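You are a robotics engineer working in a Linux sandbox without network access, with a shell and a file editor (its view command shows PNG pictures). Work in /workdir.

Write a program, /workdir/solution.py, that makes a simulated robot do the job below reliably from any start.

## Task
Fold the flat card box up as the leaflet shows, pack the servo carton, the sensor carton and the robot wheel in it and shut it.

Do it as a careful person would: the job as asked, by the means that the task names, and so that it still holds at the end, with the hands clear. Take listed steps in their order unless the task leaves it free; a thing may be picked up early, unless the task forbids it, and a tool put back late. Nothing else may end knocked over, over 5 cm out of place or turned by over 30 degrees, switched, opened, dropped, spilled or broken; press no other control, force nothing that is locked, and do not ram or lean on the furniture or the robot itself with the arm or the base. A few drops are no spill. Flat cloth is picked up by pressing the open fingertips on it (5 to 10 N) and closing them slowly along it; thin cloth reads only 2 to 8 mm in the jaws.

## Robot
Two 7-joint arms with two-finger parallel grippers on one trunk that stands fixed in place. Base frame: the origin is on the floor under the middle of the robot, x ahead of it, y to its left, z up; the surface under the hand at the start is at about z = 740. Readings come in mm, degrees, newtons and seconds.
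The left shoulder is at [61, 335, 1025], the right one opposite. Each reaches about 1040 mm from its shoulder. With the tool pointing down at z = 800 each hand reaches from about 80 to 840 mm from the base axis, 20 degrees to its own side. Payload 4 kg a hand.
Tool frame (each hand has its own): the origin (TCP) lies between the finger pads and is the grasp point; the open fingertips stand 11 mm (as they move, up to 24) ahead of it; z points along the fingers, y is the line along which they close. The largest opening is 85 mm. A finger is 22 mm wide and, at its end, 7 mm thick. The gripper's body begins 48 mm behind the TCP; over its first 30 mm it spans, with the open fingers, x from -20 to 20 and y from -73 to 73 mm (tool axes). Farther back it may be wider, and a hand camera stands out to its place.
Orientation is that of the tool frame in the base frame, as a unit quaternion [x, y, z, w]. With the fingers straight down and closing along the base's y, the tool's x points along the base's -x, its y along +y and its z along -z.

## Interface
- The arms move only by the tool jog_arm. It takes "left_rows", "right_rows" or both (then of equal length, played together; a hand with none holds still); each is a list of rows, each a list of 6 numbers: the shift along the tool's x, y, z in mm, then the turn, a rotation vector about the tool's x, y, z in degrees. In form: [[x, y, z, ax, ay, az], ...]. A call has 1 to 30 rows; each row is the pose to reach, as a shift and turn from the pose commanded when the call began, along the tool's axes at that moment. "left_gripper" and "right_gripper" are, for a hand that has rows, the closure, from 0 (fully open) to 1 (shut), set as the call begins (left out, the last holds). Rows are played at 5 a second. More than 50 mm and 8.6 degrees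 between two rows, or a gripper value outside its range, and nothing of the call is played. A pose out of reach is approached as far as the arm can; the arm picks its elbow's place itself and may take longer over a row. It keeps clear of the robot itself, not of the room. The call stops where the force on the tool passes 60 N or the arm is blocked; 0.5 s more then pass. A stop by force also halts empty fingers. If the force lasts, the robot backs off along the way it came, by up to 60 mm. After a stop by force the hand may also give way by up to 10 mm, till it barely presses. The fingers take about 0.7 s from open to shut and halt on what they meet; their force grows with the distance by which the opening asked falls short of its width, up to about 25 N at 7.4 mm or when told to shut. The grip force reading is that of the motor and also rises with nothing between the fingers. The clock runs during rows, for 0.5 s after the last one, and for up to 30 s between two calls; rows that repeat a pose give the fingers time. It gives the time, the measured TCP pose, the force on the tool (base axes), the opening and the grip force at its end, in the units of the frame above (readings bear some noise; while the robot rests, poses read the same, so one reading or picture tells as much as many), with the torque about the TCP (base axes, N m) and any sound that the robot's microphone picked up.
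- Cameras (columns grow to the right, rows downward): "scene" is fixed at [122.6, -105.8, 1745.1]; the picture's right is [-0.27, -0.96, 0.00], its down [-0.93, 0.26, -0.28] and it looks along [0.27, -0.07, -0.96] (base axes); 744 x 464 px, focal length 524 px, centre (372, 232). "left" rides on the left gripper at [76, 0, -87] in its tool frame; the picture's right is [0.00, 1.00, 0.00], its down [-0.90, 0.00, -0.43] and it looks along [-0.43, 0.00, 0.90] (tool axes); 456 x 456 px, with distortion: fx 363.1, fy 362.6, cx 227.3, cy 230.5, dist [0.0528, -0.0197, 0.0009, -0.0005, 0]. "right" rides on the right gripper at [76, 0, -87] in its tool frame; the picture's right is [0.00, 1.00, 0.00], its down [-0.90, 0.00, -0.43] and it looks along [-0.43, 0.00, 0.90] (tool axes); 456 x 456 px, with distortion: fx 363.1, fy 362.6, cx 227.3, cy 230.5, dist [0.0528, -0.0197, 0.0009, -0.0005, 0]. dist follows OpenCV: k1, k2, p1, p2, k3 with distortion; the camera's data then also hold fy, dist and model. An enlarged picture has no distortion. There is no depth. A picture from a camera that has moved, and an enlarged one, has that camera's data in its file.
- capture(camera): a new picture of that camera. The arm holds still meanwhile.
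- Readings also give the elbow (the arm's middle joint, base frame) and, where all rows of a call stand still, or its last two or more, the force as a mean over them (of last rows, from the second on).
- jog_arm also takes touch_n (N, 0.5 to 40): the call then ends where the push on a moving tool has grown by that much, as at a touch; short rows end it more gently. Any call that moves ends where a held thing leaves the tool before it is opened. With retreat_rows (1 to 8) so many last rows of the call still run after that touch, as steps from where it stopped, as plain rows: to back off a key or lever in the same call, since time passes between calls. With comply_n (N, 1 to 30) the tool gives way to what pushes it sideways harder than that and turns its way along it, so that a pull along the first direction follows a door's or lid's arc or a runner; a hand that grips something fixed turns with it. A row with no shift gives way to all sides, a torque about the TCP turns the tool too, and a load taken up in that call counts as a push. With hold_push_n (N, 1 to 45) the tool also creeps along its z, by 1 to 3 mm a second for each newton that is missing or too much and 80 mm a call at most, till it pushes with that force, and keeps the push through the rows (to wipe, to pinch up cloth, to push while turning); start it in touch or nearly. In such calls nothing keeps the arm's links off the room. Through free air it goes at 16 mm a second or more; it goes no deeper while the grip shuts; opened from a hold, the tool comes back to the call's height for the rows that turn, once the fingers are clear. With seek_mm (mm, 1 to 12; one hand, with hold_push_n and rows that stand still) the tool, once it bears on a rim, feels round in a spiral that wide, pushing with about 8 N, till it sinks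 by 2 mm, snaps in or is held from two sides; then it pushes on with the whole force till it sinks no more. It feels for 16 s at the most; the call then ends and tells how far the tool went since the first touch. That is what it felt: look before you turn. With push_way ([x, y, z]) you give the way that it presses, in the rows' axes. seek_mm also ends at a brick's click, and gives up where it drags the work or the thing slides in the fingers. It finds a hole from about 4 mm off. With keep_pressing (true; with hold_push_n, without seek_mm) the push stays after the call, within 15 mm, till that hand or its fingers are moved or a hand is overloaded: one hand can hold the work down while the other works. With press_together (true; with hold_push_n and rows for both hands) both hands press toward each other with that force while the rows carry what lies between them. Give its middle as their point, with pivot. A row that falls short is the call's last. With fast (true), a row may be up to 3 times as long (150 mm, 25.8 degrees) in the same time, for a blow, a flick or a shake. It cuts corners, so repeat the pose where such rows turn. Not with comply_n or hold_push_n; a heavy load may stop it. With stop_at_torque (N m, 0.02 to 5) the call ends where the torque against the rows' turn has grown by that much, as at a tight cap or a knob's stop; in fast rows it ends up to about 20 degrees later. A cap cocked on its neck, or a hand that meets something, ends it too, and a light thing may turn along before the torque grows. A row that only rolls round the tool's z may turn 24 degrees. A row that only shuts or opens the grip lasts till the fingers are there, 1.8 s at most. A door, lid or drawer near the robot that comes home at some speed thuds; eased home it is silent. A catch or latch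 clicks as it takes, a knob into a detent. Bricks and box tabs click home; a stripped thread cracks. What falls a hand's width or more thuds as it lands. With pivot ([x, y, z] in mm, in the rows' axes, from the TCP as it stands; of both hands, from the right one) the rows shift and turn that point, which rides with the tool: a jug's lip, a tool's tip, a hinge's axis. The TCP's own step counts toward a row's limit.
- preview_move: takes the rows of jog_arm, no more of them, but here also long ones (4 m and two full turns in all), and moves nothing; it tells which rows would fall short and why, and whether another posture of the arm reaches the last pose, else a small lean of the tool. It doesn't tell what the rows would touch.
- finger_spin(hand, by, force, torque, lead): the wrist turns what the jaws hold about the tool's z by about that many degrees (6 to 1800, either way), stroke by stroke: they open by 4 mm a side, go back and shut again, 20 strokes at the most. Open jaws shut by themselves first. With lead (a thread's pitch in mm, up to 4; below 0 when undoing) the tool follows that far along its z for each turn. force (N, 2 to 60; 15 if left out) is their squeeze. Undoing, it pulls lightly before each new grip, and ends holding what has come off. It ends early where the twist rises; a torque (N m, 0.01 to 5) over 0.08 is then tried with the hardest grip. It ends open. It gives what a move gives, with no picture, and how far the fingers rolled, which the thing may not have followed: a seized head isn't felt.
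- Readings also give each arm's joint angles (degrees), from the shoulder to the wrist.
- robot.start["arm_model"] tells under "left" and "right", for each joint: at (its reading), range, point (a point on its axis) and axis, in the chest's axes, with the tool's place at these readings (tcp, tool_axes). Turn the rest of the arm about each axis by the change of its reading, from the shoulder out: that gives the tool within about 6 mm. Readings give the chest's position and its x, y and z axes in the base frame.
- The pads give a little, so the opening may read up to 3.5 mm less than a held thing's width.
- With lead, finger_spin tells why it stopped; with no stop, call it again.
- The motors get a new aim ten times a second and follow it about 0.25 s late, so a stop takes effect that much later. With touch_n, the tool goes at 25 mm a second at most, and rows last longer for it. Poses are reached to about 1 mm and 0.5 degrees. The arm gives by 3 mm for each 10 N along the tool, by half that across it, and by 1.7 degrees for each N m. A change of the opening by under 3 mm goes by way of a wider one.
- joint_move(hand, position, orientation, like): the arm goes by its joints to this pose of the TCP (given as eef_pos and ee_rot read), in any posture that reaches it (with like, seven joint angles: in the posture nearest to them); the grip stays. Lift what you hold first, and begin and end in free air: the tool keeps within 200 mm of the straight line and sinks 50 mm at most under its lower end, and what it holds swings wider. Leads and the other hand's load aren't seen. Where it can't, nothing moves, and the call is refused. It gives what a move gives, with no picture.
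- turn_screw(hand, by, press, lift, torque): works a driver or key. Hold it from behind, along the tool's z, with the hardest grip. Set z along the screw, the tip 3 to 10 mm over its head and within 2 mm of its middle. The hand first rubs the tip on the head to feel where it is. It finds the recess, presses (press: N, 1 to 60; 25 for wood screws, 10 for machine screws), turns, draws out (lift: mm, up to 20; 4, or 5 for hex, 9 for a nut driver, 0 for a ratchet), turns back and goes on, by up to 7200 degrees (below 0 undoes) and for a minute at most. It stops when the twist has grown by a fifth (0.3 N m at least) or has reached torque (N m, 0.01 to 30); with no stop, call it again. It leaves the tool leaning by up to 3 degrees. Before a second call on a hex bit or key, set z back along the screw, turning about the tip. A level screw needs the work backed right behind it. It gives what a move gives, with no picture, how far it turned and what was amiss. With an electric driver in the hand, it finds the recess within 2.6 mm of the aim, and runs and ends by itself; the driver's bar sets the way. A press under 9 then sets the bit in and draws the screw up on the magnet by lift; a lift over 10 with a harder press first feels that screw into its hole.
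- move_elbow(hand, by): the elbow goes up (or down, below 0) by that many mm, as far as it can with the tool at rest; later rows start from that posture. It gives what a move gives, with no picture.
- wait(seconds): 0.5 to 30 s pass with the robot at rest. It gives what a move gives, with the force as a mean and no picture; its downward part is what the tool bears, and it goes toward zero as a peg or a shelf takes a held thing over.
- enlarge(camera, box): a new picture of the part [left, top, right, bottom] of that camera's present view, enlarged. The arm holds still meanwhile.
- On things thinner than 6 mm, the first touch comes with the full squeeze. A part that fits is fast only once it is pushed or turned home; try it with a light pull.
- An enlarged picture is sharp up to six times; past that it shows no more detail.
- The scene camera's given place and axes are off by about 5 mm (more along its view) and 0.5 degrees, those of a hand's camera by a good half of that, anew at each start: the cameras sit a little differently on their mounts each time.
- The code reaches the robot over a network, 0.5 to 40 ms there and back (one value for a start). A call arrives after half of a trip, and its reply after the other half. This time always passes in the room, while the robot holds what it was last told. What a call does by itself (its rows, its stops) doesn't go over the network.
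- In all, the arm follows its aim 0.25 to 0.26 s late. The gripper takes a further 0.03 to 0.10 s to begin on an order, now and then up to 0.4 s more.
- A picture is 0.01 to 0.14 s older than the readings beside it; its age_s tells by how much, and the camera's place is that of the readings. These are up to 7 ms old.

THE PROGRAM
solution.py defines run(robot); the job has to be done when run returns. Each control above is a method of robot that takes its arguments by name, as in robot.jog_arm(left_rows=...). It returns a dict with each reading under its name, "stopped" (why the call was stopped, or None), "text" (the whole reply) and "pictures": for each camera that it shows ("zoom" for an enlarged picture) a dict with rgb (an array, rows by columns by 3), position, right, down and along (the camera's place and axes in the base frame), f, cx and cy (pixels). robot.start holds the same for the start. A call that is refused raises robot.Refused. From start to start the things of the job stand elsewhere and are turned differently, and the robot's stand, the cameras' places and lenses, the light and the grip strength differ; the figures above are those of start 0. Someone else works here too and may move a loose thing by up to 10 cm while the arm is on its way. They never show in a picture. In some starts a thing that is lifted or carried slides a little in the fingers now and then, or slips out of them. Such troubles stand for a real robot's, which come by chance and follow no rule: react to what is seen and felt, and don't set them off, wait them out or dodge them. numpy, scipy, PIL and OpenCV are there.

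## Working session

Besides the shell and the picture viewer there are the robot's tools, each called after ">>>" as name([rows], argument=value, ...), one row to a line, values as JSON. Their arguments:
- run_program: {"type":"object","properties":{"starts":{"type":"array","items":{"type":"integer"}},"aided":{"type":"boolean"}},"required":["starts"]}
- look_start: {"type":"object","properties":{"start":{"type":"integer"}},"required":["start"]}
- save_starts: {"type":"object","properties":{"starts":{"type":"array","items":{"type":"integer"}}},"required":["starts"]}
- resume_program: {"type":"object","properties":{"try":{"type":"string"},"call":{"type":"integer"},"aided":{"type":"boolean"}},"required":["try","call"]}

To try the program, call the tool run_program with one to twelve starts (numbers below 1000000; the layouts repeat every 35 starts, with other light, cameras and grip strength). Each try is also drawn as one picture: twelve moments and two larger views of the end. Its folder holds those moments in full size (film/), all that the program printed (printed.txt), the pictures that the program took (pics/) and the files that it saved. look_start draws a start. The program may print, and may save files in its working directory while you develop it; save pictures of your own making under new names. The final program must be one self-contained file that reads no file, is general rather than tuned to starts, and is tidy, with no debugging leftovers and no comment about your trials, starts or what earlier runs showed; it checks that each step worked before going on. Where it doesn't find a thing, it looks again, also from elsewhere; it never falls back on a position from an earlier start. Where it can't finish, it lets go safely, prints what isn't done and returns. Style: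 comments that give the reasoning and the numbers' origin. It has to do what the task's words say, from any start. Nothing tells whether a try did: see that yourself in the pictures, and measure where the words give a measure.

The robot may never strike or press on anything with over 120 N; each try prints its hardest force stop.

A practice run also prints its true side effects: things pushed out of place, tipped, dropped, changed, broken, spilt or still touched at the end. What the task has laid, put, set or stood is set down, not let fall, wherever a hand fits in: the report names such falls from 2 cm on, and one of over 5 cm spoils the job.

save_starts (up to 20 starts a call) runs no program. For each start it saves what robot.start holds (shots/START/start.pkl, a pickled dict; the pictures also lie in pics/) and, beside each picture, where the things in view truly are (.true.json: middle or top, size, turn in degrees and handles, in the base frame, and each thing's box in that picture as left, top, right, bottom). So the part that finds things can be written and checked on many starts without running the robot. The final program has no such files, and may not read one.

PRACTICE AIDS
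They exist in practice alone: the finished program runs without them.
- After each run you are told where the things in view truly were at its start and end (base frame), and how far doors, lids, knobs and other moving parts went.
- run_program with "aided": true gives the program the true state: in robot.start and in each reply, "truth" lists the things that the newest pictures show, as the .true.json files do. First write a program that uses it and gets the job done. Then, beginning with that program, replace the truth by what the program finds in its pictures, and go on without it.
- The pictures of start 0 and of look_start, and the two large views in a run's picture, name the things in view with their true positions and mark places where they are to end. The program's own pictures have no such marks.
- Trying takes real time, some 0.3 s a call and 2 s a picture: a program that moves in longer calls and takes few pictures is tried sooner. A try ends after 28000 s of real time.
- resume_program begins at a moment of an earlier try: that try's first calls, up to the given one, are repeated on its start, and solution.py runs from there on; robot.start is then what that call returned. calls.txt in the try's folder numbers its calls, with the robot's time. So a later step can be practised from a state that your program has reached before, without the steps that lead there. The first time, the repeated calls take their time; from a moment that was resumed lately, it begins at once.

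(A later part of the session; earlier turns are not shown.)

>>> run_program(starts=[49,51,53,55,59,61,63,64,67,40,68,69], aided=true)

```text
start 49: the program ran to its end; ended at 833 s after 429 calls; force stops 0; side effects: none; picture: runs/052_start49/film.png
truly, at the start (base frame, mm): flat card box middle [378.0, -155.0, 742.0], turned -165.0 degrees; servo carton middle [352.0, 195.0, 752.0], turned 21.0 degrees; flat card box inside top [378.0, -157.0, 743.0], turned -165.0 degrees; sensor carton middle [402.0, 100.0, 750.0], turned -82.0 degrees; robot wheel middle [544.0, 116.0, 750.0], turned -45.0 degrees; box leaflet middle [707.0, -274.0, 873.0], turned -92.0 degrees; flat card box left lid wing middle [538.0, -334.0, 741.0], turned to -0.0 degrees (shut 90.0, open 0.0); flat card box left back ear middle [520.0, -228.0, 742.0], turned to -0.0 degrees (shut 90.0, open 0.0); flat card box lid middle [433.0, -359.0, 741.0], turned to 0.1 degrees (shut 90.0, open 0.0); flat card box back wall middle [406.0, -260.0, 742.0], turned to -0.1 degrees (shut 90.0, open 0.0); flat card box left side middle [492.0, -124.0, 742.0], turned to -0.0 degrees (shut 90.0, open 0.0); flat card box lid flap middle [459.0, -454.0, 741.0], turned to -0.0 degrees (shut 90.0, open 0.0); flat card box right lid wing middle [330.0, -391.0, 741.0], turned to -0.0 degrees (shut 90.0, open 0.0); flat card box right back ear middle [292.0, -290.0, 742.0], turned to -0.0 degrees (shut 90.0, open 0.0); marker pen middle [864.0, -80.0, 963.0], turned 90.0 degrees; flat card box left front ear middle [464.0, -21.0, 742.0], turned to -0.0 degrees (shut 90.0, open 0.0)
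truly, at the end (base frame, mm): flat card box wall top middle [394.0, 87.0, 795.0], turned to 89.1 degrees (shut 90.0, open 0.0); flat card box front wall middle [394.0, 90.0, 768.0], turned to 89.5 degrees (shut 90.0, open 0.0); flat card box inner wall middle [394.0, 83.0, 769.0], turned to 90.2 degrees (shut 90.0, open 0.0); flat card box lid middle [396.0, 2.0, 791.0], turned to 94.3 degrees (shut 90.0, open 0.0); flat card box lid flap middle [394.0, 79.0, 766.0], turned to 85.5 degrees (shut 90.0, open 0.0); flat card box right lid wing middle [311.0, 3.0, 771.0], turned to 96.0 degrees (shut 90.0, open 0.0); flat card box left lid wing middle [480.0, 6.0, 771.0], turned to 97.3 degrees (shut 90.0, open 0.0); flat card box right side middle [305.0, 7.0, 768.0], turned to 90.8 degrees (shut 90.0, open 0.0); flat card box left side middle [487.0, 11.0, 768.0], turned to 89.7 degrees (shut 90.0, open 0.0); flat card box back wall middle [398.0, -74.0, 768.0], turned to 88.1 degrees (shut 90.0, open 0.0); box leaflet middle [707.0, -274.0, 873.0], turned -92.0 degrees
truly, parts that move: flat card box left lid wing turns from 90 (shut) to 0 (open) degrees: -0 at the start, -0 to 168 on the way, 97.3 at the end; flat card box left back ear turns from 90 (shut) to 0 (open) degrees: -0 at the start, -68 to 165 on the way, 89.5 at the end; flat card box lid turns from 90 (shut) to 0 (open) degrees: 0.1 at the start, -0.4 to 94.3 on the way, 94.3 at the end; flat card box back wall turns from 90 (shut) to 0 (open) degrees: -0.1 at the start, -0.9 to 91.2 on the way, 88.1 at the end; flat card box left side turns from 90 (shut) to 0 (open) degrees: -0 at the start, -0 to 157.8 on the way, 89.7 at the end; flat card box lid flap turns from 90 (shut) to 0 (open) degrees: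 -0 at the start, -0 to 119.8 on the way, 85.5 at the end; flat card box right lid wing turns from 90 (shut) to 0 (open) degrees: -0 at the start, -0 to 166 on the way, 96 at the end; flat card box right back ear turns from 90 (shut) to 0 (open) degrees: -0 at the start, -72.3 to 165.3 on the way, 90 at the end
#429 t833 The box is folded, packed and shut.

start 51: the program ran to its end; ended at 856 s after 428 calls; force stops 0; side effects: none; picture: runs/052_start51/film.png
truly, at the start (base frame, mm): flat card box middle [387.0, -158.0, 741.0], turned -172.0 degrees; servo carton middle [288.0, 90.0, 752.0], turned -58.0 degrees; flat card box inside top [387.0, -160.0, 743.0], turned -172.0 degrees; sensor carton middle [409.0, 116.0, 750.0], turned -63.0 degrees; robot wheel middle [581.0, -8.0, 750.0], turned -166.0 degrees; flat card box left back ear middle [518.0, -249.0, 741.0], turned to 0.0 degrees (shut 90.0, open 0.0); box leaflet middle [700.0, -286.0, 873.0], turned -92.0 degrees; flat card box back wall middle [401.0, -265.0, 741.0], turned to -0.0 degrees (shut 90.0, open 0.0); flat card box left lid wing middle [522.0, -356.0, 741.0], turned to 0.0 degrees (shut 90.0, open 0.0); flat card box lid middle [415.0, -367.0, 741.0], turned to 0.0 degrees (shut 90.0, open 0.0); flat card box left side middle [504.0, -142.0, 741.0], turned to 0.0 degrees (shut 90.0, open 0.0); flat card box left front ear middle [490.0, -36.0, 741.0], turned to -0.0 degrees (shut 90.0, open 0.0); flat card box inner wall middle [365.0, 8.0, 741.0], turned to -0.0 degrees (shut 90.0, open 0.0); flat card box right back ear middle [284.0, -280.0, 741.0], turned to 0.0 degrees (shut 90.0, open 0.0); flat card box right lid wing middle [309.0, -385.0,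 741.0], turned to 0.0 degrees (shut 90.0, open 0.0); flat card box lid flap middle [428.0, -465.0, 741.0], turned to 0.0 degrees (shut 90.0, open 0.0)
truly, at the end (base frame, mm): flat card box wall top middle [385.0, 65.0, 794.0], turned to 91.1 degrees (shut 90.0, open 0.0); flat card box front wall middle [385.0, 68.0, 768.0], turned to 89.5 degrees (shut 90.0, open 0.0); flat card box lid flap middle [385.0, 57.0, 769.0], turned to 86.3 degrees (shut 90.0, open 0.0); flat card box inner wall middle [385.0, 61.0, 768.0], turned to 88.1 degrees (shut 90.0, open 0.0); flat card box lid middle [386.0, -21.0, 793.0], turned to 93.4 degrees (shut 90.0, open 0.0); flat card box right lid wing middle [301.0, -18.0, 773.0], turned to 94.9 degrees (shut 90.0, open 0.0); flat card box left lid wing middle [471.0, -17.0, 773.0], turned to 95.8 degrees (shut 90.0, open 0.0); flat card box right side middle [295.0, -14.0, 768.0], turned to 90.8 degrees (shut 90.0, open 0.0); flat card box left side middle [478.0, -13.0, 768.0], turned to 89.8 degrees (shut 90.0, open 0.0); flat card box back wall middle [387.0, -96.0, 768.0], turned to 87.7 degrees (shut 90.0, open 0.0); box leaflet middle [700.0, -286.0, 873.0], turned -92.0 degrees
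truly, parts that move: flat card box left back ear turns from 90 (shut) to 0 (open) degrees: 0 at the start, -68.5 to 163.9 on the way, 89.5 at the end; flat card box back wall turns from 90 (shut) to 0 (open) degrees: -0 at the start, -1.2 to 91.2 on the way, 87.7 at the end; flat card box left lid wing turns from 90 (shut) to 0 (open) degrees: 0 at the start, 0 to 165.9 on the way, 95.8 at the end; flat card box lid turns from 90 (shut) to 0 (open) degrees: 0 at the start, -0.4 to 93.4 on the way, 93.4 at the end; flat card box left side turns from 90 (shut) to 0 (open) degrees: 0 at the start, 0 to 158 on the way, 89.8 at the end; flat card box left front ear turns from 90 (shut) to 0 (open) degrees: -0 at the start, -68.6 to 162.2 on the way, 89.6 at the end; flat card box inner wall turns from 90 (shut) to 0 (open) degrees: -0 at the start, -0 to 109.3 on the way, 88.1 at the end; flat card box right back ear turns from 90 (shut) to 0 (open) degrees: 0 at the start, -71.5 to 165.2 on the way, 89.5 at the end
#428 t856 The box is folded, packed and shut.

start 53: the program ran to its end; ended at 855 s after 450 calls; force stops 0; side effects: none; picture: runs/052_start53/film.png
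truly, at the start (base frame, mm): flat card box middle [410.0, -134.0, 741.0], turned 160.0 degrees; servo carton middle [530.0, 214.0, 752.0], turned 101.0 degrees; flat card box inside top [410.0, -136.0, 743.0], turned 160.0 degrees; sensor carton middle [571.0, 119.0, 750.0], turned 69.0 degrees; robot wheel middle [398.0, 185.0, 750.0], turned -99.0 degrees; flat card box left side middle [521.0, -176.0, 741.0], turned to 0.0 degrees (shut 90.0, open 0.0); flat card box front wall middle [448.0, -33.0, 741.0], turned to -0.0 degrees (shut 90.0, open 0.0); flat card box back wall middle [373.0, -236.0, 741.0], turned to -0.0 degrees (shut 90.0, open 0.0); flat card box wall top middle [459.0, -5.0, 741.0], turned to -0.0 degrees (shut 90.0, open 0.0); flat card box left front ear middle [559.0, -75.0, 741.0], turned to -0.0 degrees (shut 90.0, open 0.0); flat card box right side middle [300.0, -93.0, 741.0], turned to 0.0 degrees (shut 90.0, open 0.0); flat card box left back ear middle [483.0, -276.0, 741.0], turned to 0.0 degrees (shut 90.0, open 0.0); flat card box inner wall middle [469.0, 23.0, 741.0], turned to -0.0 degrees (shut 90.0, open 0.0); flat card box right front ear middle [337.0, 8.0, 741.0], turned to -0.0 degrees (shut 90.0, open 0.0); flat card box right back ear middle [262.0, -194.0, 741.0], turned to 0.0 degrees (shut 90.0, open 0.0); box leaflet middle [732.0, -207.0, 873.0], turned -100.0 degrees
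truly, at the end (base frame, mm): flat card box middle [415.0, 20.0, 741.0], turned 179.0 degrees; flat card box wall top middle [416.0, 99.0, 795.0], turned to 90.2 degrees (shut 90.0, open 0.0); flat card box front wall middle [416.0, 102.0, 768.0], turned to 89.5 degrees (shut 90.0, open 0.0); flat card box inner wall middle [416.0, 95.0, 768.0], turned to 89.0 degrees (shut 90.0, open 0.0); flat card box lid middle [415.0, 15.0, 791.0], turned to 92.7 degrees (shut 90.0, open 0.0); flat card box lid flap middle [416.0, 91.0, 766.0], turned to 87.5 degrees (shut 90.0, open 0.0); flat card box right lid wing middle [330.0, 19.0, 771.0], turned to 96.5 degrees (shut 90.0, open 0.0); flat card box left lid wing middle [500.0, 16.0, 771.0], turned to 95.9 degrees (shut 90.0, open 0.0); flat card box right side middle [324.0, 22.0, 768.0], turned to 90.6 degrees (shut 90.0, open 0.0); flat card box left side middle [507.0, 19.0, 768.0], turned to 89.5 degrees (shut 90.0, open 0.0); flat card box back wall middle [414.0, -62.0, 768.0], turned to 89.8 degrees (shut 90.0, open 0.0); box leaflet middle [732.0, -207.0, 873.0], turned -100.0 degrees
truly, parts that move: flat card box left side turns from 90 (shut) to 0 (open) degrees: 0 at the start, 0 to 157.3 on the way, 89.5 at the end; flat card box front wall turns from 90 (shut) to 0 (open) degrees: -0 at the start, -0.1 to 90.5 on the way, 89.5 at the end; flat card box back wall turns from 90 (shut) to 0 (open) degrees: -0 at the start, -0.9 to 91.3 on the way, 89.8 at the end; flat card box wall top turns from 90 (shut) to 0 (open) degrees: -0 at the start, -0.1 to 98.3 on the way, 90.2 at the end; flat card box left front ear turns from 90 (shut) to 0 (open) degrees: -0 at the start, -66.2 to 162.2 on the way, 89.6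 at the end; flat card box right side turns from 90 (shut) to 0 (open) degrees: 0 at the start, 0 to 159.1 on the way, 90.6 at the end; flat card box left back ear turns from 90 (shut) to 0 (open) degrees: 0 at the start, -66.2 to 165.5 on the way, 89.6 at the end; flat card box inner wall turns from 90 (shut) to 0 (open) degrees: -0 at the start, -0 to 109.2 on the way, 89 at the end
#248 t479 Trying to lock the inner wall: the inner wall is not home.
#450 t855 The box is folded, packed and shut.

start 55: the program ran to its end; ended at 846 s after 441 calls; force stops 0; side effects: none; picture: runs/052_start55/film.png
truly, at the start (base frame, mm): flat card box middle [444.0, -343.0, 742.0], turned -175.0 degrees; servo carton middle [529.0, 71.0, 752.0], turned -19.0 degrees; flat card box inside top [444.0, -345.0, 743.0], turned -175.0 degrees; sensor carton middle [361.0, 85.0, 750.0], turned 120.0 degrees; robot wheel middle [423.0, -4.0, 750.0], turned 89.0 degrees; flat card box left side middle [561.0, -333.0, 742.0], turned to -0.0 degrees (shut 90.0, open 0.0); flat card box left back ear middle [570.0, -441.0, 742.0], turned to -0.0 degrees (shut 90.0, open 0.0); flat card box back wall middle [453.0, -451.0, 742.0], turned to -0.1 degrees (shut 90.0, open 0.0); flat card box left front ear middle [552.0, -226.0, 742.0], turned to -0.0 degrees (shut 90.0, open 0.0); flat card box front wall middle [434.0, -236.0, 742.0], turned to 0.0 degrees (shut 90.0, open 0.0); flat card box right side middle [326.0, -354.0, 742.0], turned to -0.0 degrees (shut 90.0, open 0.0); flat card box wall top middle [432.0, -206.0, 742.0], turned to -0.0 degrees (shut 90.0, open 0.0); flat card box lid middle [462.0, -554.0, 741.0], turned to 0.1 degrees (shut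 90.0, open 0.0); flat card box left lid wing middle [569.0, -548.0, 741.0], turned to -0.0 degrees (shut 90.0, open 0.0); box leaflet middle [768.0, -292.0, 873.0], turned -85.0 degrees; flat card box right back ear middle [335.0, -461.0, 742.0], turned to -0.0 degrees (shut 90.0, open 0.0)
truly, at the end (base frame, mm): flat card box wall top middle [407.0, 83.0, 794.0], turned to 93.2 degrees (shut 90.0, open 0.0); flat card box front wall middle [407.0, 86.0, 768.0], turned to 89.5 degrees (shut 90.0, open 0.0); flat card box inner wall middle [407.0, 79.0, 768.0], turned to 86.0 degrees (shut 90.0, open 0.0); flat card box lid flap middle [407.0, 75.0, 768.0], turned to 86.0 degrees (shut 90.0, open 0.0); flat card box lid middle [408.0, -3.0, 792.0], turned to 93.8 degrees (shut 90.0, open 0.0); flat card box right lid wing middle [323.0, 0.0, 772.0], turned to 96.4 degrees (shut 90.0, open 0.0); flat card box left lid wing middle [493.0, 1.0, 772.0], turned to 96.0 degrees (shut 90.0, open 0.0); flat card box right side middle [317.0, 4.0, 768.0], turned to 90.8 degrees (shut 90.0, open 0.0); flat card box left side middle [499.0, 5.0, 768.0], turned to 89.7 degrees (shut 90.0, open 0.0); flat card box back wall middle [408.0, -78.0, 768.0], turned to 87.7 degrees (shut 90.0, open 0.0); box leaflet middle [768.0, -292.0, 873.0], turned -85.0 degrees
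truly, parts that move: flat card box left side turns from 90 (shut) to 0 (open) degrees: -0 at the start, -0 to 156.6 on the way, 89.7 at the end; flat card box left back ear turns from 90 (shut) to 0 (open) degrees: -0 at the start, -63.7 to 164 on the way, 89.5 at the end; flat card box back wall turns from 90 (shut) to 0 (open) degrees: -0.1 at the start, -0.8 to 91.2 on the way, 87.7 at the end; flat card box left front ear turns from 90 (shut) to 0 (open) degrees: -0 at the start, -63.8 to 161.7 on the way, 89.6 at the end; flat card box front wall turns from 90 (shut) to 0 (open) degrees: 0 at the start, -0.1 to 90.5 on the way, 89.5 at the end; flat card box right side turns from 90 (shut) to 0 (open) degrees: -0 at the start, -0 to 159.2 on the way, 90.8 at the end; flat card box wall top turns from 90 (shut) to 0 (open) degrees: -0 at the start, -0.1 to 98.4 on the way, 93.2 at the end; flat card box lid turns from 90 (shut) to 0 (open) degrees: 0.1 at the start, -0.5 to 93.8 on the way, 93.8 at the end
#441 t846 The box is folded, packed and shut.

start 59: the program ran to its end; ended at 818 s after 430 calls; force stops 0; side effects: none; picture: runs/052_start59/film.png
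truly, at the start (base frame, mm): flat card box middle [413.0, -130.0, 742.0], turned 155.0 degrees; servo carton middle [309.0, 172.0, 752.0], turned -179.0 degrees; flat card box inside top [413.0, -132.0, 743.0], turned 155.0 degrees; sensor carton middle [555.0, 106.0, 750.0], turned -121.0 degrees; robot wheel middle [447.0, 136.0, 750.0], turned 61.0 degrees; flat card box left back ear middle [476.0, -277.0, 742.0], turned to -0.0 degrees (shut 90.0, open 0.0); flat card box left side middle [521.0, -179.0, 742.0], turned to -0.0 degrees (shut 90.0, open 0.0); flat card box inner wall middle [483.0, 22.0, 742.0], turned to 0.0 degrees (shut 90.0, open 0.0); flat card box back wall middle [368.0, -229.0, 742.0], turned to -0.1 degrees (shut 90.0, open 0.0); flat card box wall top middle [471.0, -5.0, 742.0], turned to -0.0 degrees (shut 90.0, open 0.0); box leaflet middle [755.0, -167.0, 873.0], turned -93.0 degrees; flat card box left lid wing middle [422.0, -370.0, 741.0], turned to -0.0 degrees (shut 90.0, open 0.0); flat card box left front ear middle [565.0, -81.0, 742.0], turned to -0.0 degrees (shut 90.0, open 0.0); flat card box front wall middle [458.0, -32.0, 742.0], turned to 0.0 degrees (shut 90.0, open 0.0); flat card box right front ear middle [351.0, 17.0, 742.0], turned to -0.0 degrees (shut 90.0, open 0.0); flat card box lid middle [326.0, -322.0, 741.0], turned to 0.1 degrees (shut 90.0, open 0.0)
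truly, at the end (base frame, mm): flat card box middle [412.0, 12.0, 741.0], turned -180.0 degrees; flat card box wall top middle [412.0, 91.0, 794.0], turned to 90.6 degrees (shut 90.0, open 0.0); flat card box front wall middle [412.0, 94.0, 768.0], turned to 89.5 degrees (shut 90.0, open 0.0); flat card box inner wall middle [412.0, 87.0, 768.0], turned to 88.6 degrees (shut 90.0, open 0.0); flat card box lid middle [412.0, 7.0, 791.0], turned to 92.6 degrees (shut 90.0, open 0.0); flat card box lid flap middle [412.0, 83.0, 766.0], turned to 87.5 degrees (shut 90.0, open 0.0); flat card box right lid wing middle [327.0, 9.0, 771.0], turned to 96.1 degrees (shut 90.0, open 0.0); flat card box left lid wing middle [497.0, 10.0, 771.0], turned to 96.3 degrees (shut 90.0, open 0.0); flat card box right side middle [321.0, 12.0, 768.0], turned to 90.7 degrees (shut 90.0, open 0.0); flat card box left side middle [504.0, 13.0, 768.0], turned to 89.5 degrees (shut 90.0, open 0.0); flat card box back wall middle [412.0, -70.0, 768.0], turned to 89.9 degrees (shut 90.0, open 0.0); box leaflet middle [755.0, -167.0, 873.0], turned -93.0 degrees
truly, parts that move: flat card box left back ear turns from 90 (shut) to 0 (open) degrees: -0 at the start, -63.9 to 163.3 on the way, 89.6 at the end; flat card box left side turns from 90 (shut) to 0 (open) degrees: -0 at the start, -0 to 156.6 on the way, 89.5 at the end; flat card box inner wall turns from 90 (shut) to 0 (open) degrees: 0 at the start, 0 to 109.6 on the way, 88.6 at the end; flat card box back wall turns from 90 (shut) to 0 (open) degrees: -0.1 at the start, -0.9 to 91.2 on the way, 89.9 at the end; flat card box wall top turns from 90 (shut) to 0 (open) degrees: -0 at the start, -0.2 to 98.2 on the way, 90.6 at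 the end; flat card box left lid wing turns from 90 (shut) to 0 (open) degrees: -0 at the start, -0 to 166.3 on the way, 96.3 at the end; flat card box left front ear turns from 90 (shut) to 0 (open) degrees: -0 at the start, -64 to 161.4 on the way, 89.6 at the end; flat card box front wall turns from 90 (shut) to 0 (open) degrees: 0 at the start, -0.1 to 90.5 on the way, 89.5 at the end
#430 t818 The box is folded, packed and shut.

start 61: the program ran to its end; ended at 792 s after 415 calls; force stops 0; side effects: none; picture: runs/052_start61/film.png
truly, at the start (base frame, mm): flat card box middle [466.0, -268.0, 742.0], turned 155.0 degrees; servo carton middle [404.0, 68.0, 752.0], turned -91.0 degrees; flat card box inside top [466.0, -270.0, 743.0], turned 155.0 degrees; sensor carton middle [518.0, -12.0, 750.0], turned 44.0 degrees; robot wheel middle [622.0, 53.0, 750.0], turned -72.0 degrees; flat card box back wall middle [421.0, -367.0, 742.0], turned to -0.1 degrees (shut 90.0, open 0.0); flat card box left side middle [573.0, -318.0, 742.0], turned to -0.0 degrees (shut 90.0, open 0.0); flat card box right side middle [359.0, -219.0, 742.0], turned to -0.0 degrees (shut 90.0, open 0.0); flat card box front wall middle [512.0, -170.0, 742.0], turned to 0.0 degrees (shut 90.0, open 0.0); flat card box left back ear middle [528.0, -415.0, 742.0], turned to -0.0 degrees (shut 90.0, open 0.0); flat card box right back ear middle [314.0, -316.0, 742.0], turned to -0.0 degrees (shut 90.0, open 0.0); flat card box wall top middle [524.0, -143.0, 742.0], turned to -0.0 degrees (shut 90.0, open 0.0); flat card box left front ear middle [618.0, -220.0, 742.0], turned to -0.0 degrees (shut 90.0, open 0.0); flat card box right front ear middle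 [404.0, -121.0, 742.0], turned to -0.0 degrees (shut 90.0, open 0.0); flat card box lid middle [378.0, -460.0, 741.0], turned to 0.1 degrees (shut 90.0, open 0.0); flat card box inner wall middle [537.0, -116.0, 742.0], turned to 0.0 degrees (shut 90.0, open 0.0)
truly, at the end (base frame, mm): flat card box middle [412.0, 3.0, 741.0], turned 179.0 degrees; flat card box wall top middle [414.0, 81.0, 795.0], turned to 89.6 degrees (shut 90.0, open 0.0); flat card box front wall middle [414.0, 84.0, 768.0], turned to 89.5 degrees (shut 90.0, open 0.0); flat card box inner wall middle [414.0, 77.0, 768.0], turned to 89.6 degrees (shut 90.0, open 0.0); flat card box lid flap middle [413.0, 73.0, 769.0], turned to 86.1 degrees (shut 90.0, open 0.0); flat card box lid middle [412.0, -4.0, 793.0], turned to 93.7 degrees (shut 90.0, open 0.0); flat card box left lid wing middle [497.0, -3.0, 772.0], turned to 95.5 degrees (shut 90.0, open 0.0); flat card box right lid wing middle [327.0, 0.0, 772.0], turned to 94.9 degrees (shut 90.0, open 0.0); flat card box left side middle [504.0, 1.0, 768.0], turned to 89.8 degrees (shut 90.0, open 0.0); flat card box right side middle [321.0, 4.0, 768.0], turned to 90.7 degrees (shut 90.0, open 0.0); flat card box back wall middle [411.0, -80.0, 768.0], turned to 87.7 degrees (shut 90.0, open 0.0); box leaflet middle [767.0, -240.0, 873.0], turned -92.0 degrees
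truly, parts that move: flat card box back wall turns from 90 (shut) to 0 (open) degrees: -0.1 at the start, -0.9 to 91.2 on the way, 87.7 at the end; flat card box left side turns from 90 (shut) to 0 (open) degrees: -0 at the start, -0 to 157.9 on the way, 89.8 at the end; flat card box right side turns from 90 (shut) to 0 (open) degrees: -0 at the start, -0.2 to 158.8 on the way, 90.7 at the end; flat card box front wall turns from 90 (shut) to 0 (open) degrees: 0 at the start, -0.1 to 90.5 on the way, 89.5 at the end; flat card box left back ear turns from 90 (shut) to 0 (open) degrees: -0 at the start, -67.9 to 167.2 on the way, 89.5 at the end; flat card box right back ear turns from 90 (shut) to 0 (open) degrees: -0 at the start, -71.2 to 163.2 on the way, 89.5 at the end; flat card box wall top turns from 90 (shut) to 0 (open) degrees: -0 at the start, -0 to 98.4 on the way, 89.6 at the end; flat card box left front ear turns from 90 (shut) to 0 (open) degrees: -0 at the start, -67.9 to 164.8 on the way, 89.6 at the end
#415 t792 The box is folded, packed and shut.

start 63: the program ran to its end; ended at 852 s after 429 calls; force stops 0; side effects: none; picture: runs/052_start63/film.png
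truly, at the start (base frame, mm): flat card box middle [574.0, -144.0, 742.0], turned 170.0 degrees; servo carton middle [452.0, 110.0, 752.0], turned 155.0 degrees; flat card box inside top [573.0, -146.0, 743.0], turned 170.0 degrees; sensor carton middle [359.0, -47.0, 750.0], turned -47.0 degrees; robot wheel middle [591.0, 160.0, 750.0], turned 54.0 degrees; flat card box right back ear middle [438.0, -229.0, 742.0], turned to -0.0 degrees (shut 90.0, open 0.0); flat card box back wall middle [555.0, -251.0, 742.0], turned to -0.1 degrees (shut 90.0, open 0.0); flat card box right side middle [457.0, -123.0, 742.0], turned to -0.0 degrees (shut 90.0, open 0.0); flat card box right lid wing middle [430.0, -337.0, 741.0], turned to -0.0 degrees (shut 90.0, open 0.0); flat card box lid middle [536.0, -352.0, 741.0], turned to 0.1 degrees (shut 90.0, open 0.0); flat card box left back ear middle [671.0, -271.0, 742.0], turned to -0.0 degrees (shut 90.0, open 0.0); flat card box left side middle [690.0, -165.0, 742.0], turned to -0.0 degrees (shut 90.0, open 0.0); flat card box right front ear middle [477.0, -18.0, 742.0], turned to -0.0 degrees (shut 90.0, open 0.0); flat card box left lid wing middle [641.0, -375.0, 741.0], turned to -0.0 degrees (shut 90.0, open 0.0); flat card box front wall middle [593.0, -38.0, 742.0], turned to 0.0 degrees (shut 90.0, open 0.0); flat card box lid flap middle [519.0, -449.0, 741.0], turned to -0.0 degrees (shut 90.0, open 0.0)
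truly, at the end (base frame, mm): flat card box middle [405.0, 11.0, 741.0], turned 179.0 degrees; flat card box inside top [405.0, 9.0, 743.0], turned 179.0 degrees; flat card box wall top middle [406.0, 90.0, 795.0], turned to 89.8 degrees (shut 90.0, open 0.0); flat card box front wall middle [406.0, 93.0, 768.0], turned to 89.5 degrees (shut 90.0, open 0.0); flat card box inner wall middle [406.0, 86.0, 768.0], turned to 89.4 degrees (shut 90.0, open 0.0); flat card box lid middle [405.0, 6.0, 791.0], turned to 92.8 degrees (shut 90.0, open 0.0); flat card box lid flap middle [406.0, 82.0, 766.0], turned to 87.3 degrees (shut 90.0, open 0.0); flat card box right lid wing middle [321.0, 9.0, 771.0], turned to 96.7 degrees (shut 90.0, open 0.0); flat card box left lid wing middle [490.0, 7.0, 771.0], turned to 95.5 degrees (shut 90.0, open 0.0); flat card box right side middle [314.0, 12.0, 768.0], turned to 90.8 degrees (shut 90.0, open 0.0); flat card box left side middle [497.0, 10.0, 768.0], turned to 89.5 degrees (shut 90.0, open 0.0); flat card box back wall middle [404.0, -71.0, 768.0], turned to 89.7 degrees (shut 90.0, open 0.0)
truly, parts that move: flat card box right back ear turns from 90 (shut) to 0 (open) degrees: -0 at the start, -73.8 to 162.5 on the way, 89.7 at the end; flat card box back wall turns from 90 (shut) to 0 (open) degrees: -0.1 at the start, -1 to 91.2 on the way, 89.7 at the end; flat card box right side turns from 90 (shut) to 0 (open) degrees: -0 at the start, -0.1 to 159.6 on the way, 90.8 at the end; flat card box right lid wing turns from 90 (shut) to 0 (open) degrees: -0 at the start, -0.1 to 167.1 on the way, 96.7 at the end; flat card box lid turns from 90 (shut) to 0 (open) degrees: 0.1 at the start, -0.4 to 92.8 on the way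, 92.8 at the end; flat card box left back ear turns from 90 (shut) to 0 (open) degrees: -0 at the start, -64.8 to 164.2 on the way, 89.6 at the end; flat card box left side turns from 90 (shut) to 0 (open) degrees: -0 at the start, -0 to 156.9 on the way, 89.5 at the end; flat card box right front ear turns from 90 (shut) to 0 (open) degrees: -0 at the start, -73.8 to 164.6 on the way, 89.6 at the end
#429 t852 The box is folded, packed and shut.

start 64: the program ran to its end; ended at 790 s after 402 calls; force stops 0; side effects: none; picture: runs/052_start64/film.png
truly, at the start (base frame, mm): flat card box middle [409.0, -100.0, 742.0], turned -161.0 degrees; servo carton middle [605.0, 240.0, 752.0], turned 20.0 degrees; flat card box inside top [409.0, -102.0, 743.0], turned -161.0 degrees; sensor carton middle [465.0, 240.0, 750.0], turned -114.0 degrees; robot wheel middle [542.0, 115.0, 750.0], turned 25.0 degrees; flat card box back wall middle [444.0, -202.0, 742.0], turned to -0.1 degrees (shut 90.0, open 0.0); flat card box left side middle [520.0, -61.0, 742.0], turned to -0.0 degrees (shut 90.0, open 0.0); flat card box left back ear middle [555.0, -163.0, 742.0], turned to -0.0 degrees (shut 90.0, open 0.0); flat card box right side middle [297.0, -139.0, 742.0], turned to -0.0 degrees (shut 90.0, open 0.0); flat card box front wall middle [373.0, 2.0, 742.0], turned to 0.0 degrees (shut 90.0, open 0.0); flat card box right back ear middle [333.0, -240.0, 742.0], turned to -0.0 degrees (shut 90.0, open 0.0); flat card box lid middle [478.0, -299.0, 741.0], turned to 0.1 degrees (shut 90.0, open 0.0); flat card box left front ear middle [484.0, 41.0, 742.0], turned to -0.0 degrees (shut 90.0, open 0.0); flat card box wall top middle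 [363.0, 31.0, 742.0], turned to -0.0 degrees (shut 90.0, open 0.0); box leaflet middle [723.0, -171.0, 873.0], turned -90.0 degrees; flat card box left lid wing middle [581.0, -267.0, 741.0], turned to -0.0 degrees (shut 90.0, open 0.0)
truly, at the end (base frame, mm): flat card box middle [348.0, 13.0, 741.0], turned -179.0 degrees; flat card box wall top middle [347.0, 91.0, 795.0], turned to 89.6 degrees (shut 90.0, open 0.0); flat card box front wall middle [347.0, 95.0, 768.0], turned to 89.5 degrees (shut 90.0, open 0.0); flat card box lid flap middle [347.0, 83.0, 769.0], turned to 86.3 degrees (shut 90.0, open 0.0); flat card box inner wall middle [347.0, 87.0, 768.0], turned to 89.6 degrees (shut 90.0, open 0.0); flat card box lid middle [348.0, 6.0, 793.0], turned to 93.5 degrees (shut 90.0, open 0.0); flat card box left lid wing middle [433.0, 10.0, 773.0], turned to 97.4 degrees (shut 90.0, open 0.0); flat card box right lid wing middle [263.0, 8.0, 772.0], turned to 95.4 degrees (shut 90.0, open 0.0); flat card box left side middle [440.0, 14.0, 768.0], turned to 89.8 degrees (shut 90.0, open 0.0); flat card box right side middle [257.0, 12.0, 768.0], turned to 90.7 degrees (shut 90.0, open 0.0); flat card box back wall middle [349.0, -70.0, 768.0], turned to 87.7 degrees (shut 90.0, open 0.0); box leaflet middle [723.0, -171.0, 873.0], turned -90.0 degrees
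truly, parts that move: flat card box back wall turns from 90 (shut) to 0 (open) degrees: -0.1 at the start, -1.1 to 91.2 on the way, 87.7 at the end; flat card box left side turns from 90 (shut) to 0 (open) degrees: -0 at the start, -0 to 158 on the way, 89.8 at the end; flat card box left back ear turns from 90 (shut) to 0 (open) degrees: -0 at the start, -68.6 to 166.8 on the way, 89.5 at the end; flat card box right side turns from 90 (shut) to 0 (open) degrees: -0 at the start, -0.2 to 159.1 on the way, 90.7 at the end; flat card box front wall turns from 90 (shut) to 0 (open) degrees: 0 at the start, -0.1 to 90.5 on the way, 89.5 at the end; flat card box right back ear turns from 90 (shut) to 0 (open) degrees: -0 at the start, -72.2 to 163 on the way, 89.6 at the end; flat card box lid turns from 90 (shut) to 0 (open) degrees: 0.1 at the start, -0.5 to 93.5 on the way, 93.5 at the end; flat card box left front ear turns from 90 (shut) to 0 (open) degrees: -0 at the start, -68.7 to 165 on the way, 89.6 at the end
#355 t711 Trying to pack the parts: the fingers missed the servo carton.
#402 t790 The box is folded, packed and shut.

start 67: the program ran to its end; ended at 871 s after 444 calls; force stops 0; side effects: none; picture: runs/052_start67/film.png
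truly, at the start (base frame, mm): flat card box middle [464.0, -193.0, 741.0], turned 174.0 degrees; servo carton middle [520.0, 184.0, 752.0], turned 17.0 degrees; flat card box inside top [464.0, -195.0, 743.0], turned 174.0 degrees; sensor carton middle [364.0, 196.0, 750.0], turned -18.0 degrees; robot wheel middle [468.0, 83.0, 750.0], turned -80.0 degrees; flat card box back wall middle [454.0, -301.0, 741.0], turned to -0.0 degrees (shut 90.0, open 0.0); flat card box left side middle [582.0, -204.0, 741.0], turned to 0.0 degrees (shut 90.0, open 0.0); flat card box left back ear middle [571.0, -312.0, 741.0], turned to 0.0 degrees (shut 90.0, open 0.0); flat card box right side middle [347.0, -182.0, 741.0], turned to 0.0 degrees (shut 90.0, open 0.0); flat card box front wall middle [475.0, -85.0, 741.0], turned to -0.0 degrees (shut 90.0, open 0.0); flat card box right back ear middle [337.0, -289.0, 741.0], turned to 0.0 degrees (shut 90.0, open 0.0); flat card box lid middle [444.0, -403.0, 741.0], turned to 0.0 degrees (shut 90.0, open 0.0); flat card box left front ear middle [592.0, -97.0, 741.0], turned to -0.0 degrees (shut 90.0, open 0.0); flat card box wall top middle [478.0, -56.0, 741.0], turned to -0.0 degrees (shut 90.0, open 0.0); flat card box left lid wing middle [551.0, -417.0, 741.0], turned to 0.0 degrees (shut 90.0, open 0.0); box leaflet middle [746.0, -85.0, 873.0], turned -94.0 degrees
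truly, at the end (base frame, mm): flat card box middle [411.0, 7.0, 741.0], turned 179.0 degrees; flat card box wall top middle [412.0, 86.0, 794.0], turned to 93.3 degrees (shut 90.0, open 0.0); flat card box front wall middle [412.0, 89.0, 768.0], turned to 89.5 degrees (shut 90.0, open 0.0); flat card box lid middle [411.0, 0.0, 792.0], turned to 93.8 degrees (shut 90.0, open 0.0); flat card box inner wall middle [412.0, 82.0, 768.0], turned to 85.9 degrees (shut 90.0, open 0.0); flat card box lid flap middle [412.0, 77.0, 768.0], turned to 86.0 degrees (shut 90.0, open 0.0); flat card box right lid wing middle [327.0, 4.0, 772.0], turned to 96.5 degrees (shut 90.0, open 0.0); flat card box left lid wing middle [496.0, 2.0, 772.0], turned to 96.3 degrees (shut 90.0, open 0.0); flat card box right side middle [320.0, 8.0, 768.0], turned to 90.7 degrees (shut 90.0, open 0.0); flat card box left side middle [503.0, 6.0, 768.0], turned to 89.7 degrees (shut 90.0, open 0.0); flat card box back wall middle [411.0, -76.0, 768.0], turned to 87.7 degrees (shut 90.0, open 0.0); box leaflet middle [746.0, -85.0, 873.0], turned -94.0 degrees
truly, parts that move: flat card box back wall turns from 90 (shut) to 0 (open) degrees: -0 at the start, -0.8 to 91.2 on the way, 87.7 at the end; flat card box left side turns from 90 (shut) to 0 (open) degrees: 0 at the start, 0 to 157.4 on the way, 89.7 at the end; flat card box left back ear turns from 90 (shut) to 0 (open) degrees: 0 at the start, -66.3 to 162.5 on the way, 89.5 at the end; flat card box right side turns from 90 (shut) to 0 (open) degrees: 0 at the start, 0 to 159.4 on the way, 90.7 at the end; flat card box front wall turns from 90 (shut) to 0 (open) degrees: -0 at the start, -0.1 to 90.5 on the way, 89.5 at the end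; flat card box right back ear turns from 90 (shut) to 0 (open) degrees: 0 at the start, -73 to 166.3 on the way, 89.5 at the end; flat card box lid turns from 90 (shut) to 0 (open) degrees: 0 at the start, -0.5 to 93.8 on the way, 93.8 at the end; flat card box left front ear turns from 90 (shut) to 0 (open) degrees: -0 at the start, -66.3 to 162.6 on the way, 89.6 at the end
#444 t871 The box is folded, packed and shut.

start 40: the program ran to its end; ended at 894 s after 487 calls; force stops 0; side effects: none; picture: runs/052_start40/film.png
truly, at the start (base frame, mm): flat card box middle [447.0, -262.0, 742.0], turned -14.0 degrees; servo carton middle [321.0, 111.0, 752.0], turned 34.0 degrees; flat card box inside top [448.0, -261.0, 743.0], turned -14.0 degrees; sensor carton middle [409.0, 95.0, 750.0], turned 11.0 degrees; robot wheel middle [548.0, 188.0, 750.0], turned 25.0 degrees; flat card box lid flap middle [520.0, 39.0, 741.0], turned to -0.0 degrees (shut 90.0, open 0.0); flat card box right side middle [562.0, -290.0, 742.0], turned to -0.0 degrees (shut 90.0, open 0.0); flat card box front wall middle [422.0, -368.0, 742.0], turned to 0.0 degrees (shut 90.0, open 0.0); flat card box back wall middle [473.0, -157.0, 742.0], turned to -0.1 degrees (shut 90.0, open 0.0); flat card box wall top middle [415.0, -397.0, 742.0], turned to -0.0 degrees (shut 90.0, open 0.0); flat card box right front ear middle [537.0, -395.0, 742.0], turned to -0.0 degrees (shut 90.0, open 0.0); flat card box left side middle [332.0, -235.0, 742.0], turned to -0.0 degrees (shut 90.0, open 0.0); flat card box right back ear middle [587.0, -185.0, 742.0], turned to -0.0 degrees (shut 90.0, open 0.0); flat card box inner wall middle [408.0, -425.0, 742.0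], turned to 0.0 degrees (shut 90.0, open 0.0); flat card box lid middle [497.0, -57.0, 741.0], turned to 0.1 degrees (shut 90.0, open 0.0); flat card box left front ear middle [307.0, -339.0, 742.0], turned to -0.0 degrees (shut 90.0, open 0.0)
truly, at the end (base frame, mm): flat card box middle [406.0, 12.0, 741.0], turned -179.0 degrees; flat card box wall top middle [404.0, 91.0, 795.0], turned to 89.1 degrees (shut 90.0, open 0.0); flat card box lid flap middle [404.0, 83.0, 772.0], turned to 87.4 degrees (shut 90.0, open 0.0); flat card box lid middle [406.0, 5.0, 794.0], turned to 92.4 degrees (shut 90.0, open 0.0); flat card box front wall middle [404.0, 94.0, 768.0], turned to 89.5 degrees (shut 90.0, open 0.0); flat card box inner wall middle [404.0, 87.0, 769.0], turned to 90.2 degrees (shut 90.0, open 0.0); flat card box right lid wing middle [321.0, 7.0, 774.0], turned to 96.5 degrees (shut 90.0, open 0.0); flat card box left lid wing middle [491.0, 10.0, 774.0], turned to 95.9 degrees (shut 90.0, open 0.0); flat card box right side middle [314.0, 11.0, 768.0], turned to 90.5 degrees (shut 90.0, open 0.0); flat card box left side middle [497.0, 14.0, 768.0], turned to 89.5 degrees (shut 90.0, open 0.0); flat card box back wall middle [407.0, -70.0, 768.0], turned to 87.6 degrees (shut 90.0, open 0.0); box leaflet middle [744.0, -102.0, 873.0], turned -92.0 degrees
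truly, parts that move: flat card box lid flap turns from 90 (shut) to 0 (open) degrees: -0 at the start, -0.1 to 121.7 on the way, 87.4 at the end; flat card box right side turns from 90 (shut) to 0 (open) degrees: -0 at the start, -0.1 to 159.6 on the way, 90.5 at the end; flat card box front wall turns from 90 (shut) to 0 (open) degrees: 0 at the start, -0.1 to 90.5 on the way, 89.5 at the end; flat card box back wall turns from 90 (shut) to 0 (open) degrees: -0.1 at the start, -1 to 91.2 on the way, 87.6 at the end; flat card box wall top turns from 90 (shut) to 0 (open) degrees: -0 at the start, -0.2 to 98.3 on the way, 89.1 at the end; flat card box right front ear turns from 90 (shut) to 0 (open) degrees: -0 at the start, -73.7 to 163.2 on the way, 89.6 at the end; flat card box left side turns from 90 (shut) to 0 (open) degrees: -0 at the start, -0.1 to 156.2 on the way, 89.5 at the end; flat card box right back ear turns from 90 (shut) to 0 (open) degrees: -0 at the start, -73.7 to 165.5 on the way, 89.5 at the end
#487 t894 The box is folded, packed and shut.

start 68: the program ran to its end; ended at 821 s after 414 calls; force stops 0; side effects: none; picture: runs/052_start68/film.png
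truly, at the start (base frame, mm): flat card box middle [579.0, -106.0, 741.0], turned -122.0 degrees; servo carton middle [349.0, -13.0, 752.0], turned -33.0 degrees; flat card box inside top [580.0, -107.0, 743.0], turned -122.0 degrees; sensor carton middle [517.0, 64.0, 753.0], turned -95.0 degrees; robot wheel middle [620.0, 176.0, 750.0], turned -18.0 degrees; flat card box right side middle [517.0, -206.0, 741.0], turned to -0.0 degrees (shut 90.0, open 0.0); flat card box right front ear middle [425.0, -150.0, 741.0], turned to -0.0 degrees (shut 90.0, open 0.0); flat card box right back ear middle [608.0, -263.0, 741.0], turned to 0.0 degrees (shut 90.0, open 0.0); flat card box front wall middle [487.0, -49.0, 741.0], turned to -0.0 degrees (shut 90.0, open 0.0); flat card box back wall middle [671.0, -163.0, 741.0], turned to -0.0 degrees (shut 90.0, open 0.0); flat card box wall top middle [461.0, -33.0, 741.0], turned to 0.0 degrees (shut 90.0, open 0.0); flat card box inner wall middle [436.0, -18.0, 741.0], turned to 0.0 degrees (shut 90.0, open 0.0); flat card box left front ear middle [549.0, 51.0, 741.0], turned to -0.0 degrees (shut 90.0, open 0.0); flat card box right lid wing middle [705.0, -310.0, 741.0], turned to 0.0 degrees (shut 90.0, open 0.0); flat card box left side middle [641.0, -5.0, 741.0], turned to -0.0 degrees (shut 90.0, open 0.0); flat card box lid middle [759.0, -217.0, 741.0], turned to 0.0 degrees (shut 90.0, open 0.0)
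truly, at the end (base frame, mm): flat card box middle [457.0, 13.0, 741.0], turned -167.0 degrees; flat card box wall top middle [439.0, 90.0, 795.0], turned to 89.3 degrees (shut 90.0, open 0.0); flat card box front wall middle [438.0, 93.0, 768.0], turned to 89.5 degrees (shut 90.0, open 0.0); flat card box inner wall middle [440.0, 86.0, 768.0], turned to 90.0 degrees (shut 90.0, open 0.0); flat card box lid middle [458.0, 8.0, 791.0], turned to 92.8 degrees (shut 90.0, open 0.0); flat card box lid flap middle [441.0, 82.0, 766.0], turned to 87.3 degrees (shut 90.0, open 0.0); flat card box right lid wing middle [375.0, -9.0, 771.0], turned to 95.6 degrees (shut 90.0, open 0.0); flat card box left lid wing middle [540.0, 30.0, 771.0], turned to 96.0 degrees (shut 90.0, open 0.0); flat card box right side middle [368.0, -8.0, 768.0], turned to 90.7 degrees (shut 90.0, open 0.0); flat card box left side middle [546.0, 34.0, 768.0], turned to 89.5 degrees (shut 90.0, open 0.0); flat card box back wall middle [475.0, -66.0, 768.0], turned to 89.7 degrees (shut 90.0, open 0.0)
truly, parts that move: flat card box right side turns from 90 (shut) to 0 (open) degrees: -0 at the start, -0.1 to 158.7 on the way, 90.7 at the end; flat card box right front ear turns from 90 (shut) to 0 (open) degrees: -0 at the start, -71.1 to 162.9 on the way, 89.6 at the end; flat card box right back ear turns from 90 (shut) to 0 (open) degrees: 0 at the start, -71 to 163.1 on the way, 90 at the end; flat card box front wall turns from 90 (shut) to 0 (open) degrees: -0 at the start, -0.1 to 90.5 on the way, 89.5 at the end; flat card box back wall turns from 90 (shut) to 0 (open) degrees: -0 at the start, -0.9 to 91.2 on the way, 89.7 at the end; flat card box wall top turns from 90 (shut)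 to 0 (open) degrees: 0 at the start, 0 to 98.4 on the way, 89.3 at the end; flat card box inner wall turns from 90 (shut) to 0 (open) degrees: 0 at the start, 0 to 109 on the way, 90 at the end; flat card box left front ear turns from 90 (shut) to 0 (open) degrees: -0 at the start, -63.7 to 161.9 on the way, 89.6 at the end
#414 t821 The box is folded, packed and shut.

start 69: the program ran to its end; ended at 780 s after 412 calls; force stops 0; side effects: none; picture: runs/052_start69/film.png
truly, at the start (base frame, mm): flat card box middle [484.0, -118.0, 741.0], turned 172.0 degrees; servo carton middle [387.0, 65.0, 754.0], turned 84.0 degrees; flat card box inside top [484.0, -119.0, 743.0], turned 172.0 degrees; sensor carton middle [622.0, 131.0, 750.0], turned 95.0 degrees; robot wheel middle [596.0, 33.0, 753.0], turned 44.0 degrees; flat card box back wall middle [469.0, -225.0, 741.0], turned to -0.0 degrees (shut 90.0, open 0.0); flat card box right side middle [368.0, -100.0, 741.0], turned to -0.0 degrees (shut 90.0, open 0.0); flat card box right back ear middle [352.0, -207.0, 741.0], turned to 0.0 degrees (shut 90.0, open 0.0); flat card box inner wall middle [509.0, 48.0, 741.0], turned to 0.0 degrees (shut 90.0, open 0.0); flat card box front wall middle [500.0, -10.0, 741.0], turned to -0.0 degrees (shut 90.0, open 0.0); flat card box wall top middle [505.0, 19.0, 741.0], turned to 0.0 degrees (shut 90.0, open 0.0); flat card box right front ear middle [383.0, 6.0, 741.0], turned to -0.0 degrees (shut 90.0, open 0.0); flat card box left side middle [601.0, -135.0, 741.0], turned to 0.0 degrees (shut 90.0, open 0.0); flat card box left back ear middle [586.0, -241.0, 741.0], turned to 0.0 degrees (shut 90.0, open 0.0); flat card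 box lid middle [454.0, -327.0, 741.0], turned to 0.0 degrees (shut 90.0, open 0.0); flat card box right lid wing middle [347.0, -314.0, 741.0], turned to -0.0 degrees (shut 90.0, open 0.0)
truly, at the end (base frame, mm): flat card box wall top middle [442.0, 67.0, 794.0], turned to 93.0 degrees (shut 90.0, open 0.0); flat card box front wall middle [442.0, 70.0, 768.0], turned to 89.5 degrees (shut 90.0, open 0.0); flat card box inner wall middle [442.0, 63.0, 768.0], turned to 86.2 degrees (shut 90.0, open 0.0); flat card box lid middle [442.0, -19.0, 792.0], turned to 93.9 degrees (shut 90.0, open 0.0); flat card box lid flap middle [442.0, 58.0, 768.0], turned to 85.9 degrees (shut 90.0, open 0.0); flat card box right lid wing middle [357.0, -16.0, 772.0], turned to 95.6 degrees (shut 90.0, open 0.0); flat card box left lid wing middle [527.0, -17.0, 772.0], turned to 95.6 degrees (shut 90.0, open 0.0); flat card box right side middle [351.0, -11.0, 768.0], turned to 90.7 degrees (shut 90.0, open 0.0); flat card box left side middle [534.0, -12.0, 768.0], turned to 89.7 degrees (shut 90.0, open 0.0); flat card box back wall middle [441.0, -94.0, 768.0], turned to 87.7 degrees (shut 90.0, open 0.0)
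truly, parts that move: flat card box back wall turns from 90 (shut) to 0 (open) degrees: -0 at the start, -1 to 91.2 on the way, 87.7 at the end; flat card box right side turns from 90 (shut) to 0 (open) degrees: -0 at the start, -0 to 159.3 on the way, 90.7 at the end; flat card box right back ear turns from 90 (shut) to 0 (open) degrees: 0 at the start, -72.8 to 164.4 on the way, 89.5 at the end; flat card box inner wall turns from 90 (shut) to 0 (open) degrees: 0 at the start, 0 to 108.9 on the way, 86.2 at the end; flat card box front wall turns from 90 (shut) to 0 (open) degrees: -0 at the start, -0.1 to 90.5 on the way, 89.5 at the end; flat card box wall top turns from 90 (shut) to 0 (open) degrees: 0 at the start, -0.2 to 98.3 on the way, 93 at the end; flat card box right front ear turns from 90 (shut) to 0 (open) degrees: -0 at the start, -72.8 to 164.3 on the way, 89.6 at the end; flat card box left side turns from 90 (shut) to 0 (open) degrees: 0 at the start, 0 to 156.2 on the way, 89.7 at the end
#412 t780 The box is folded, packed and shut.
```

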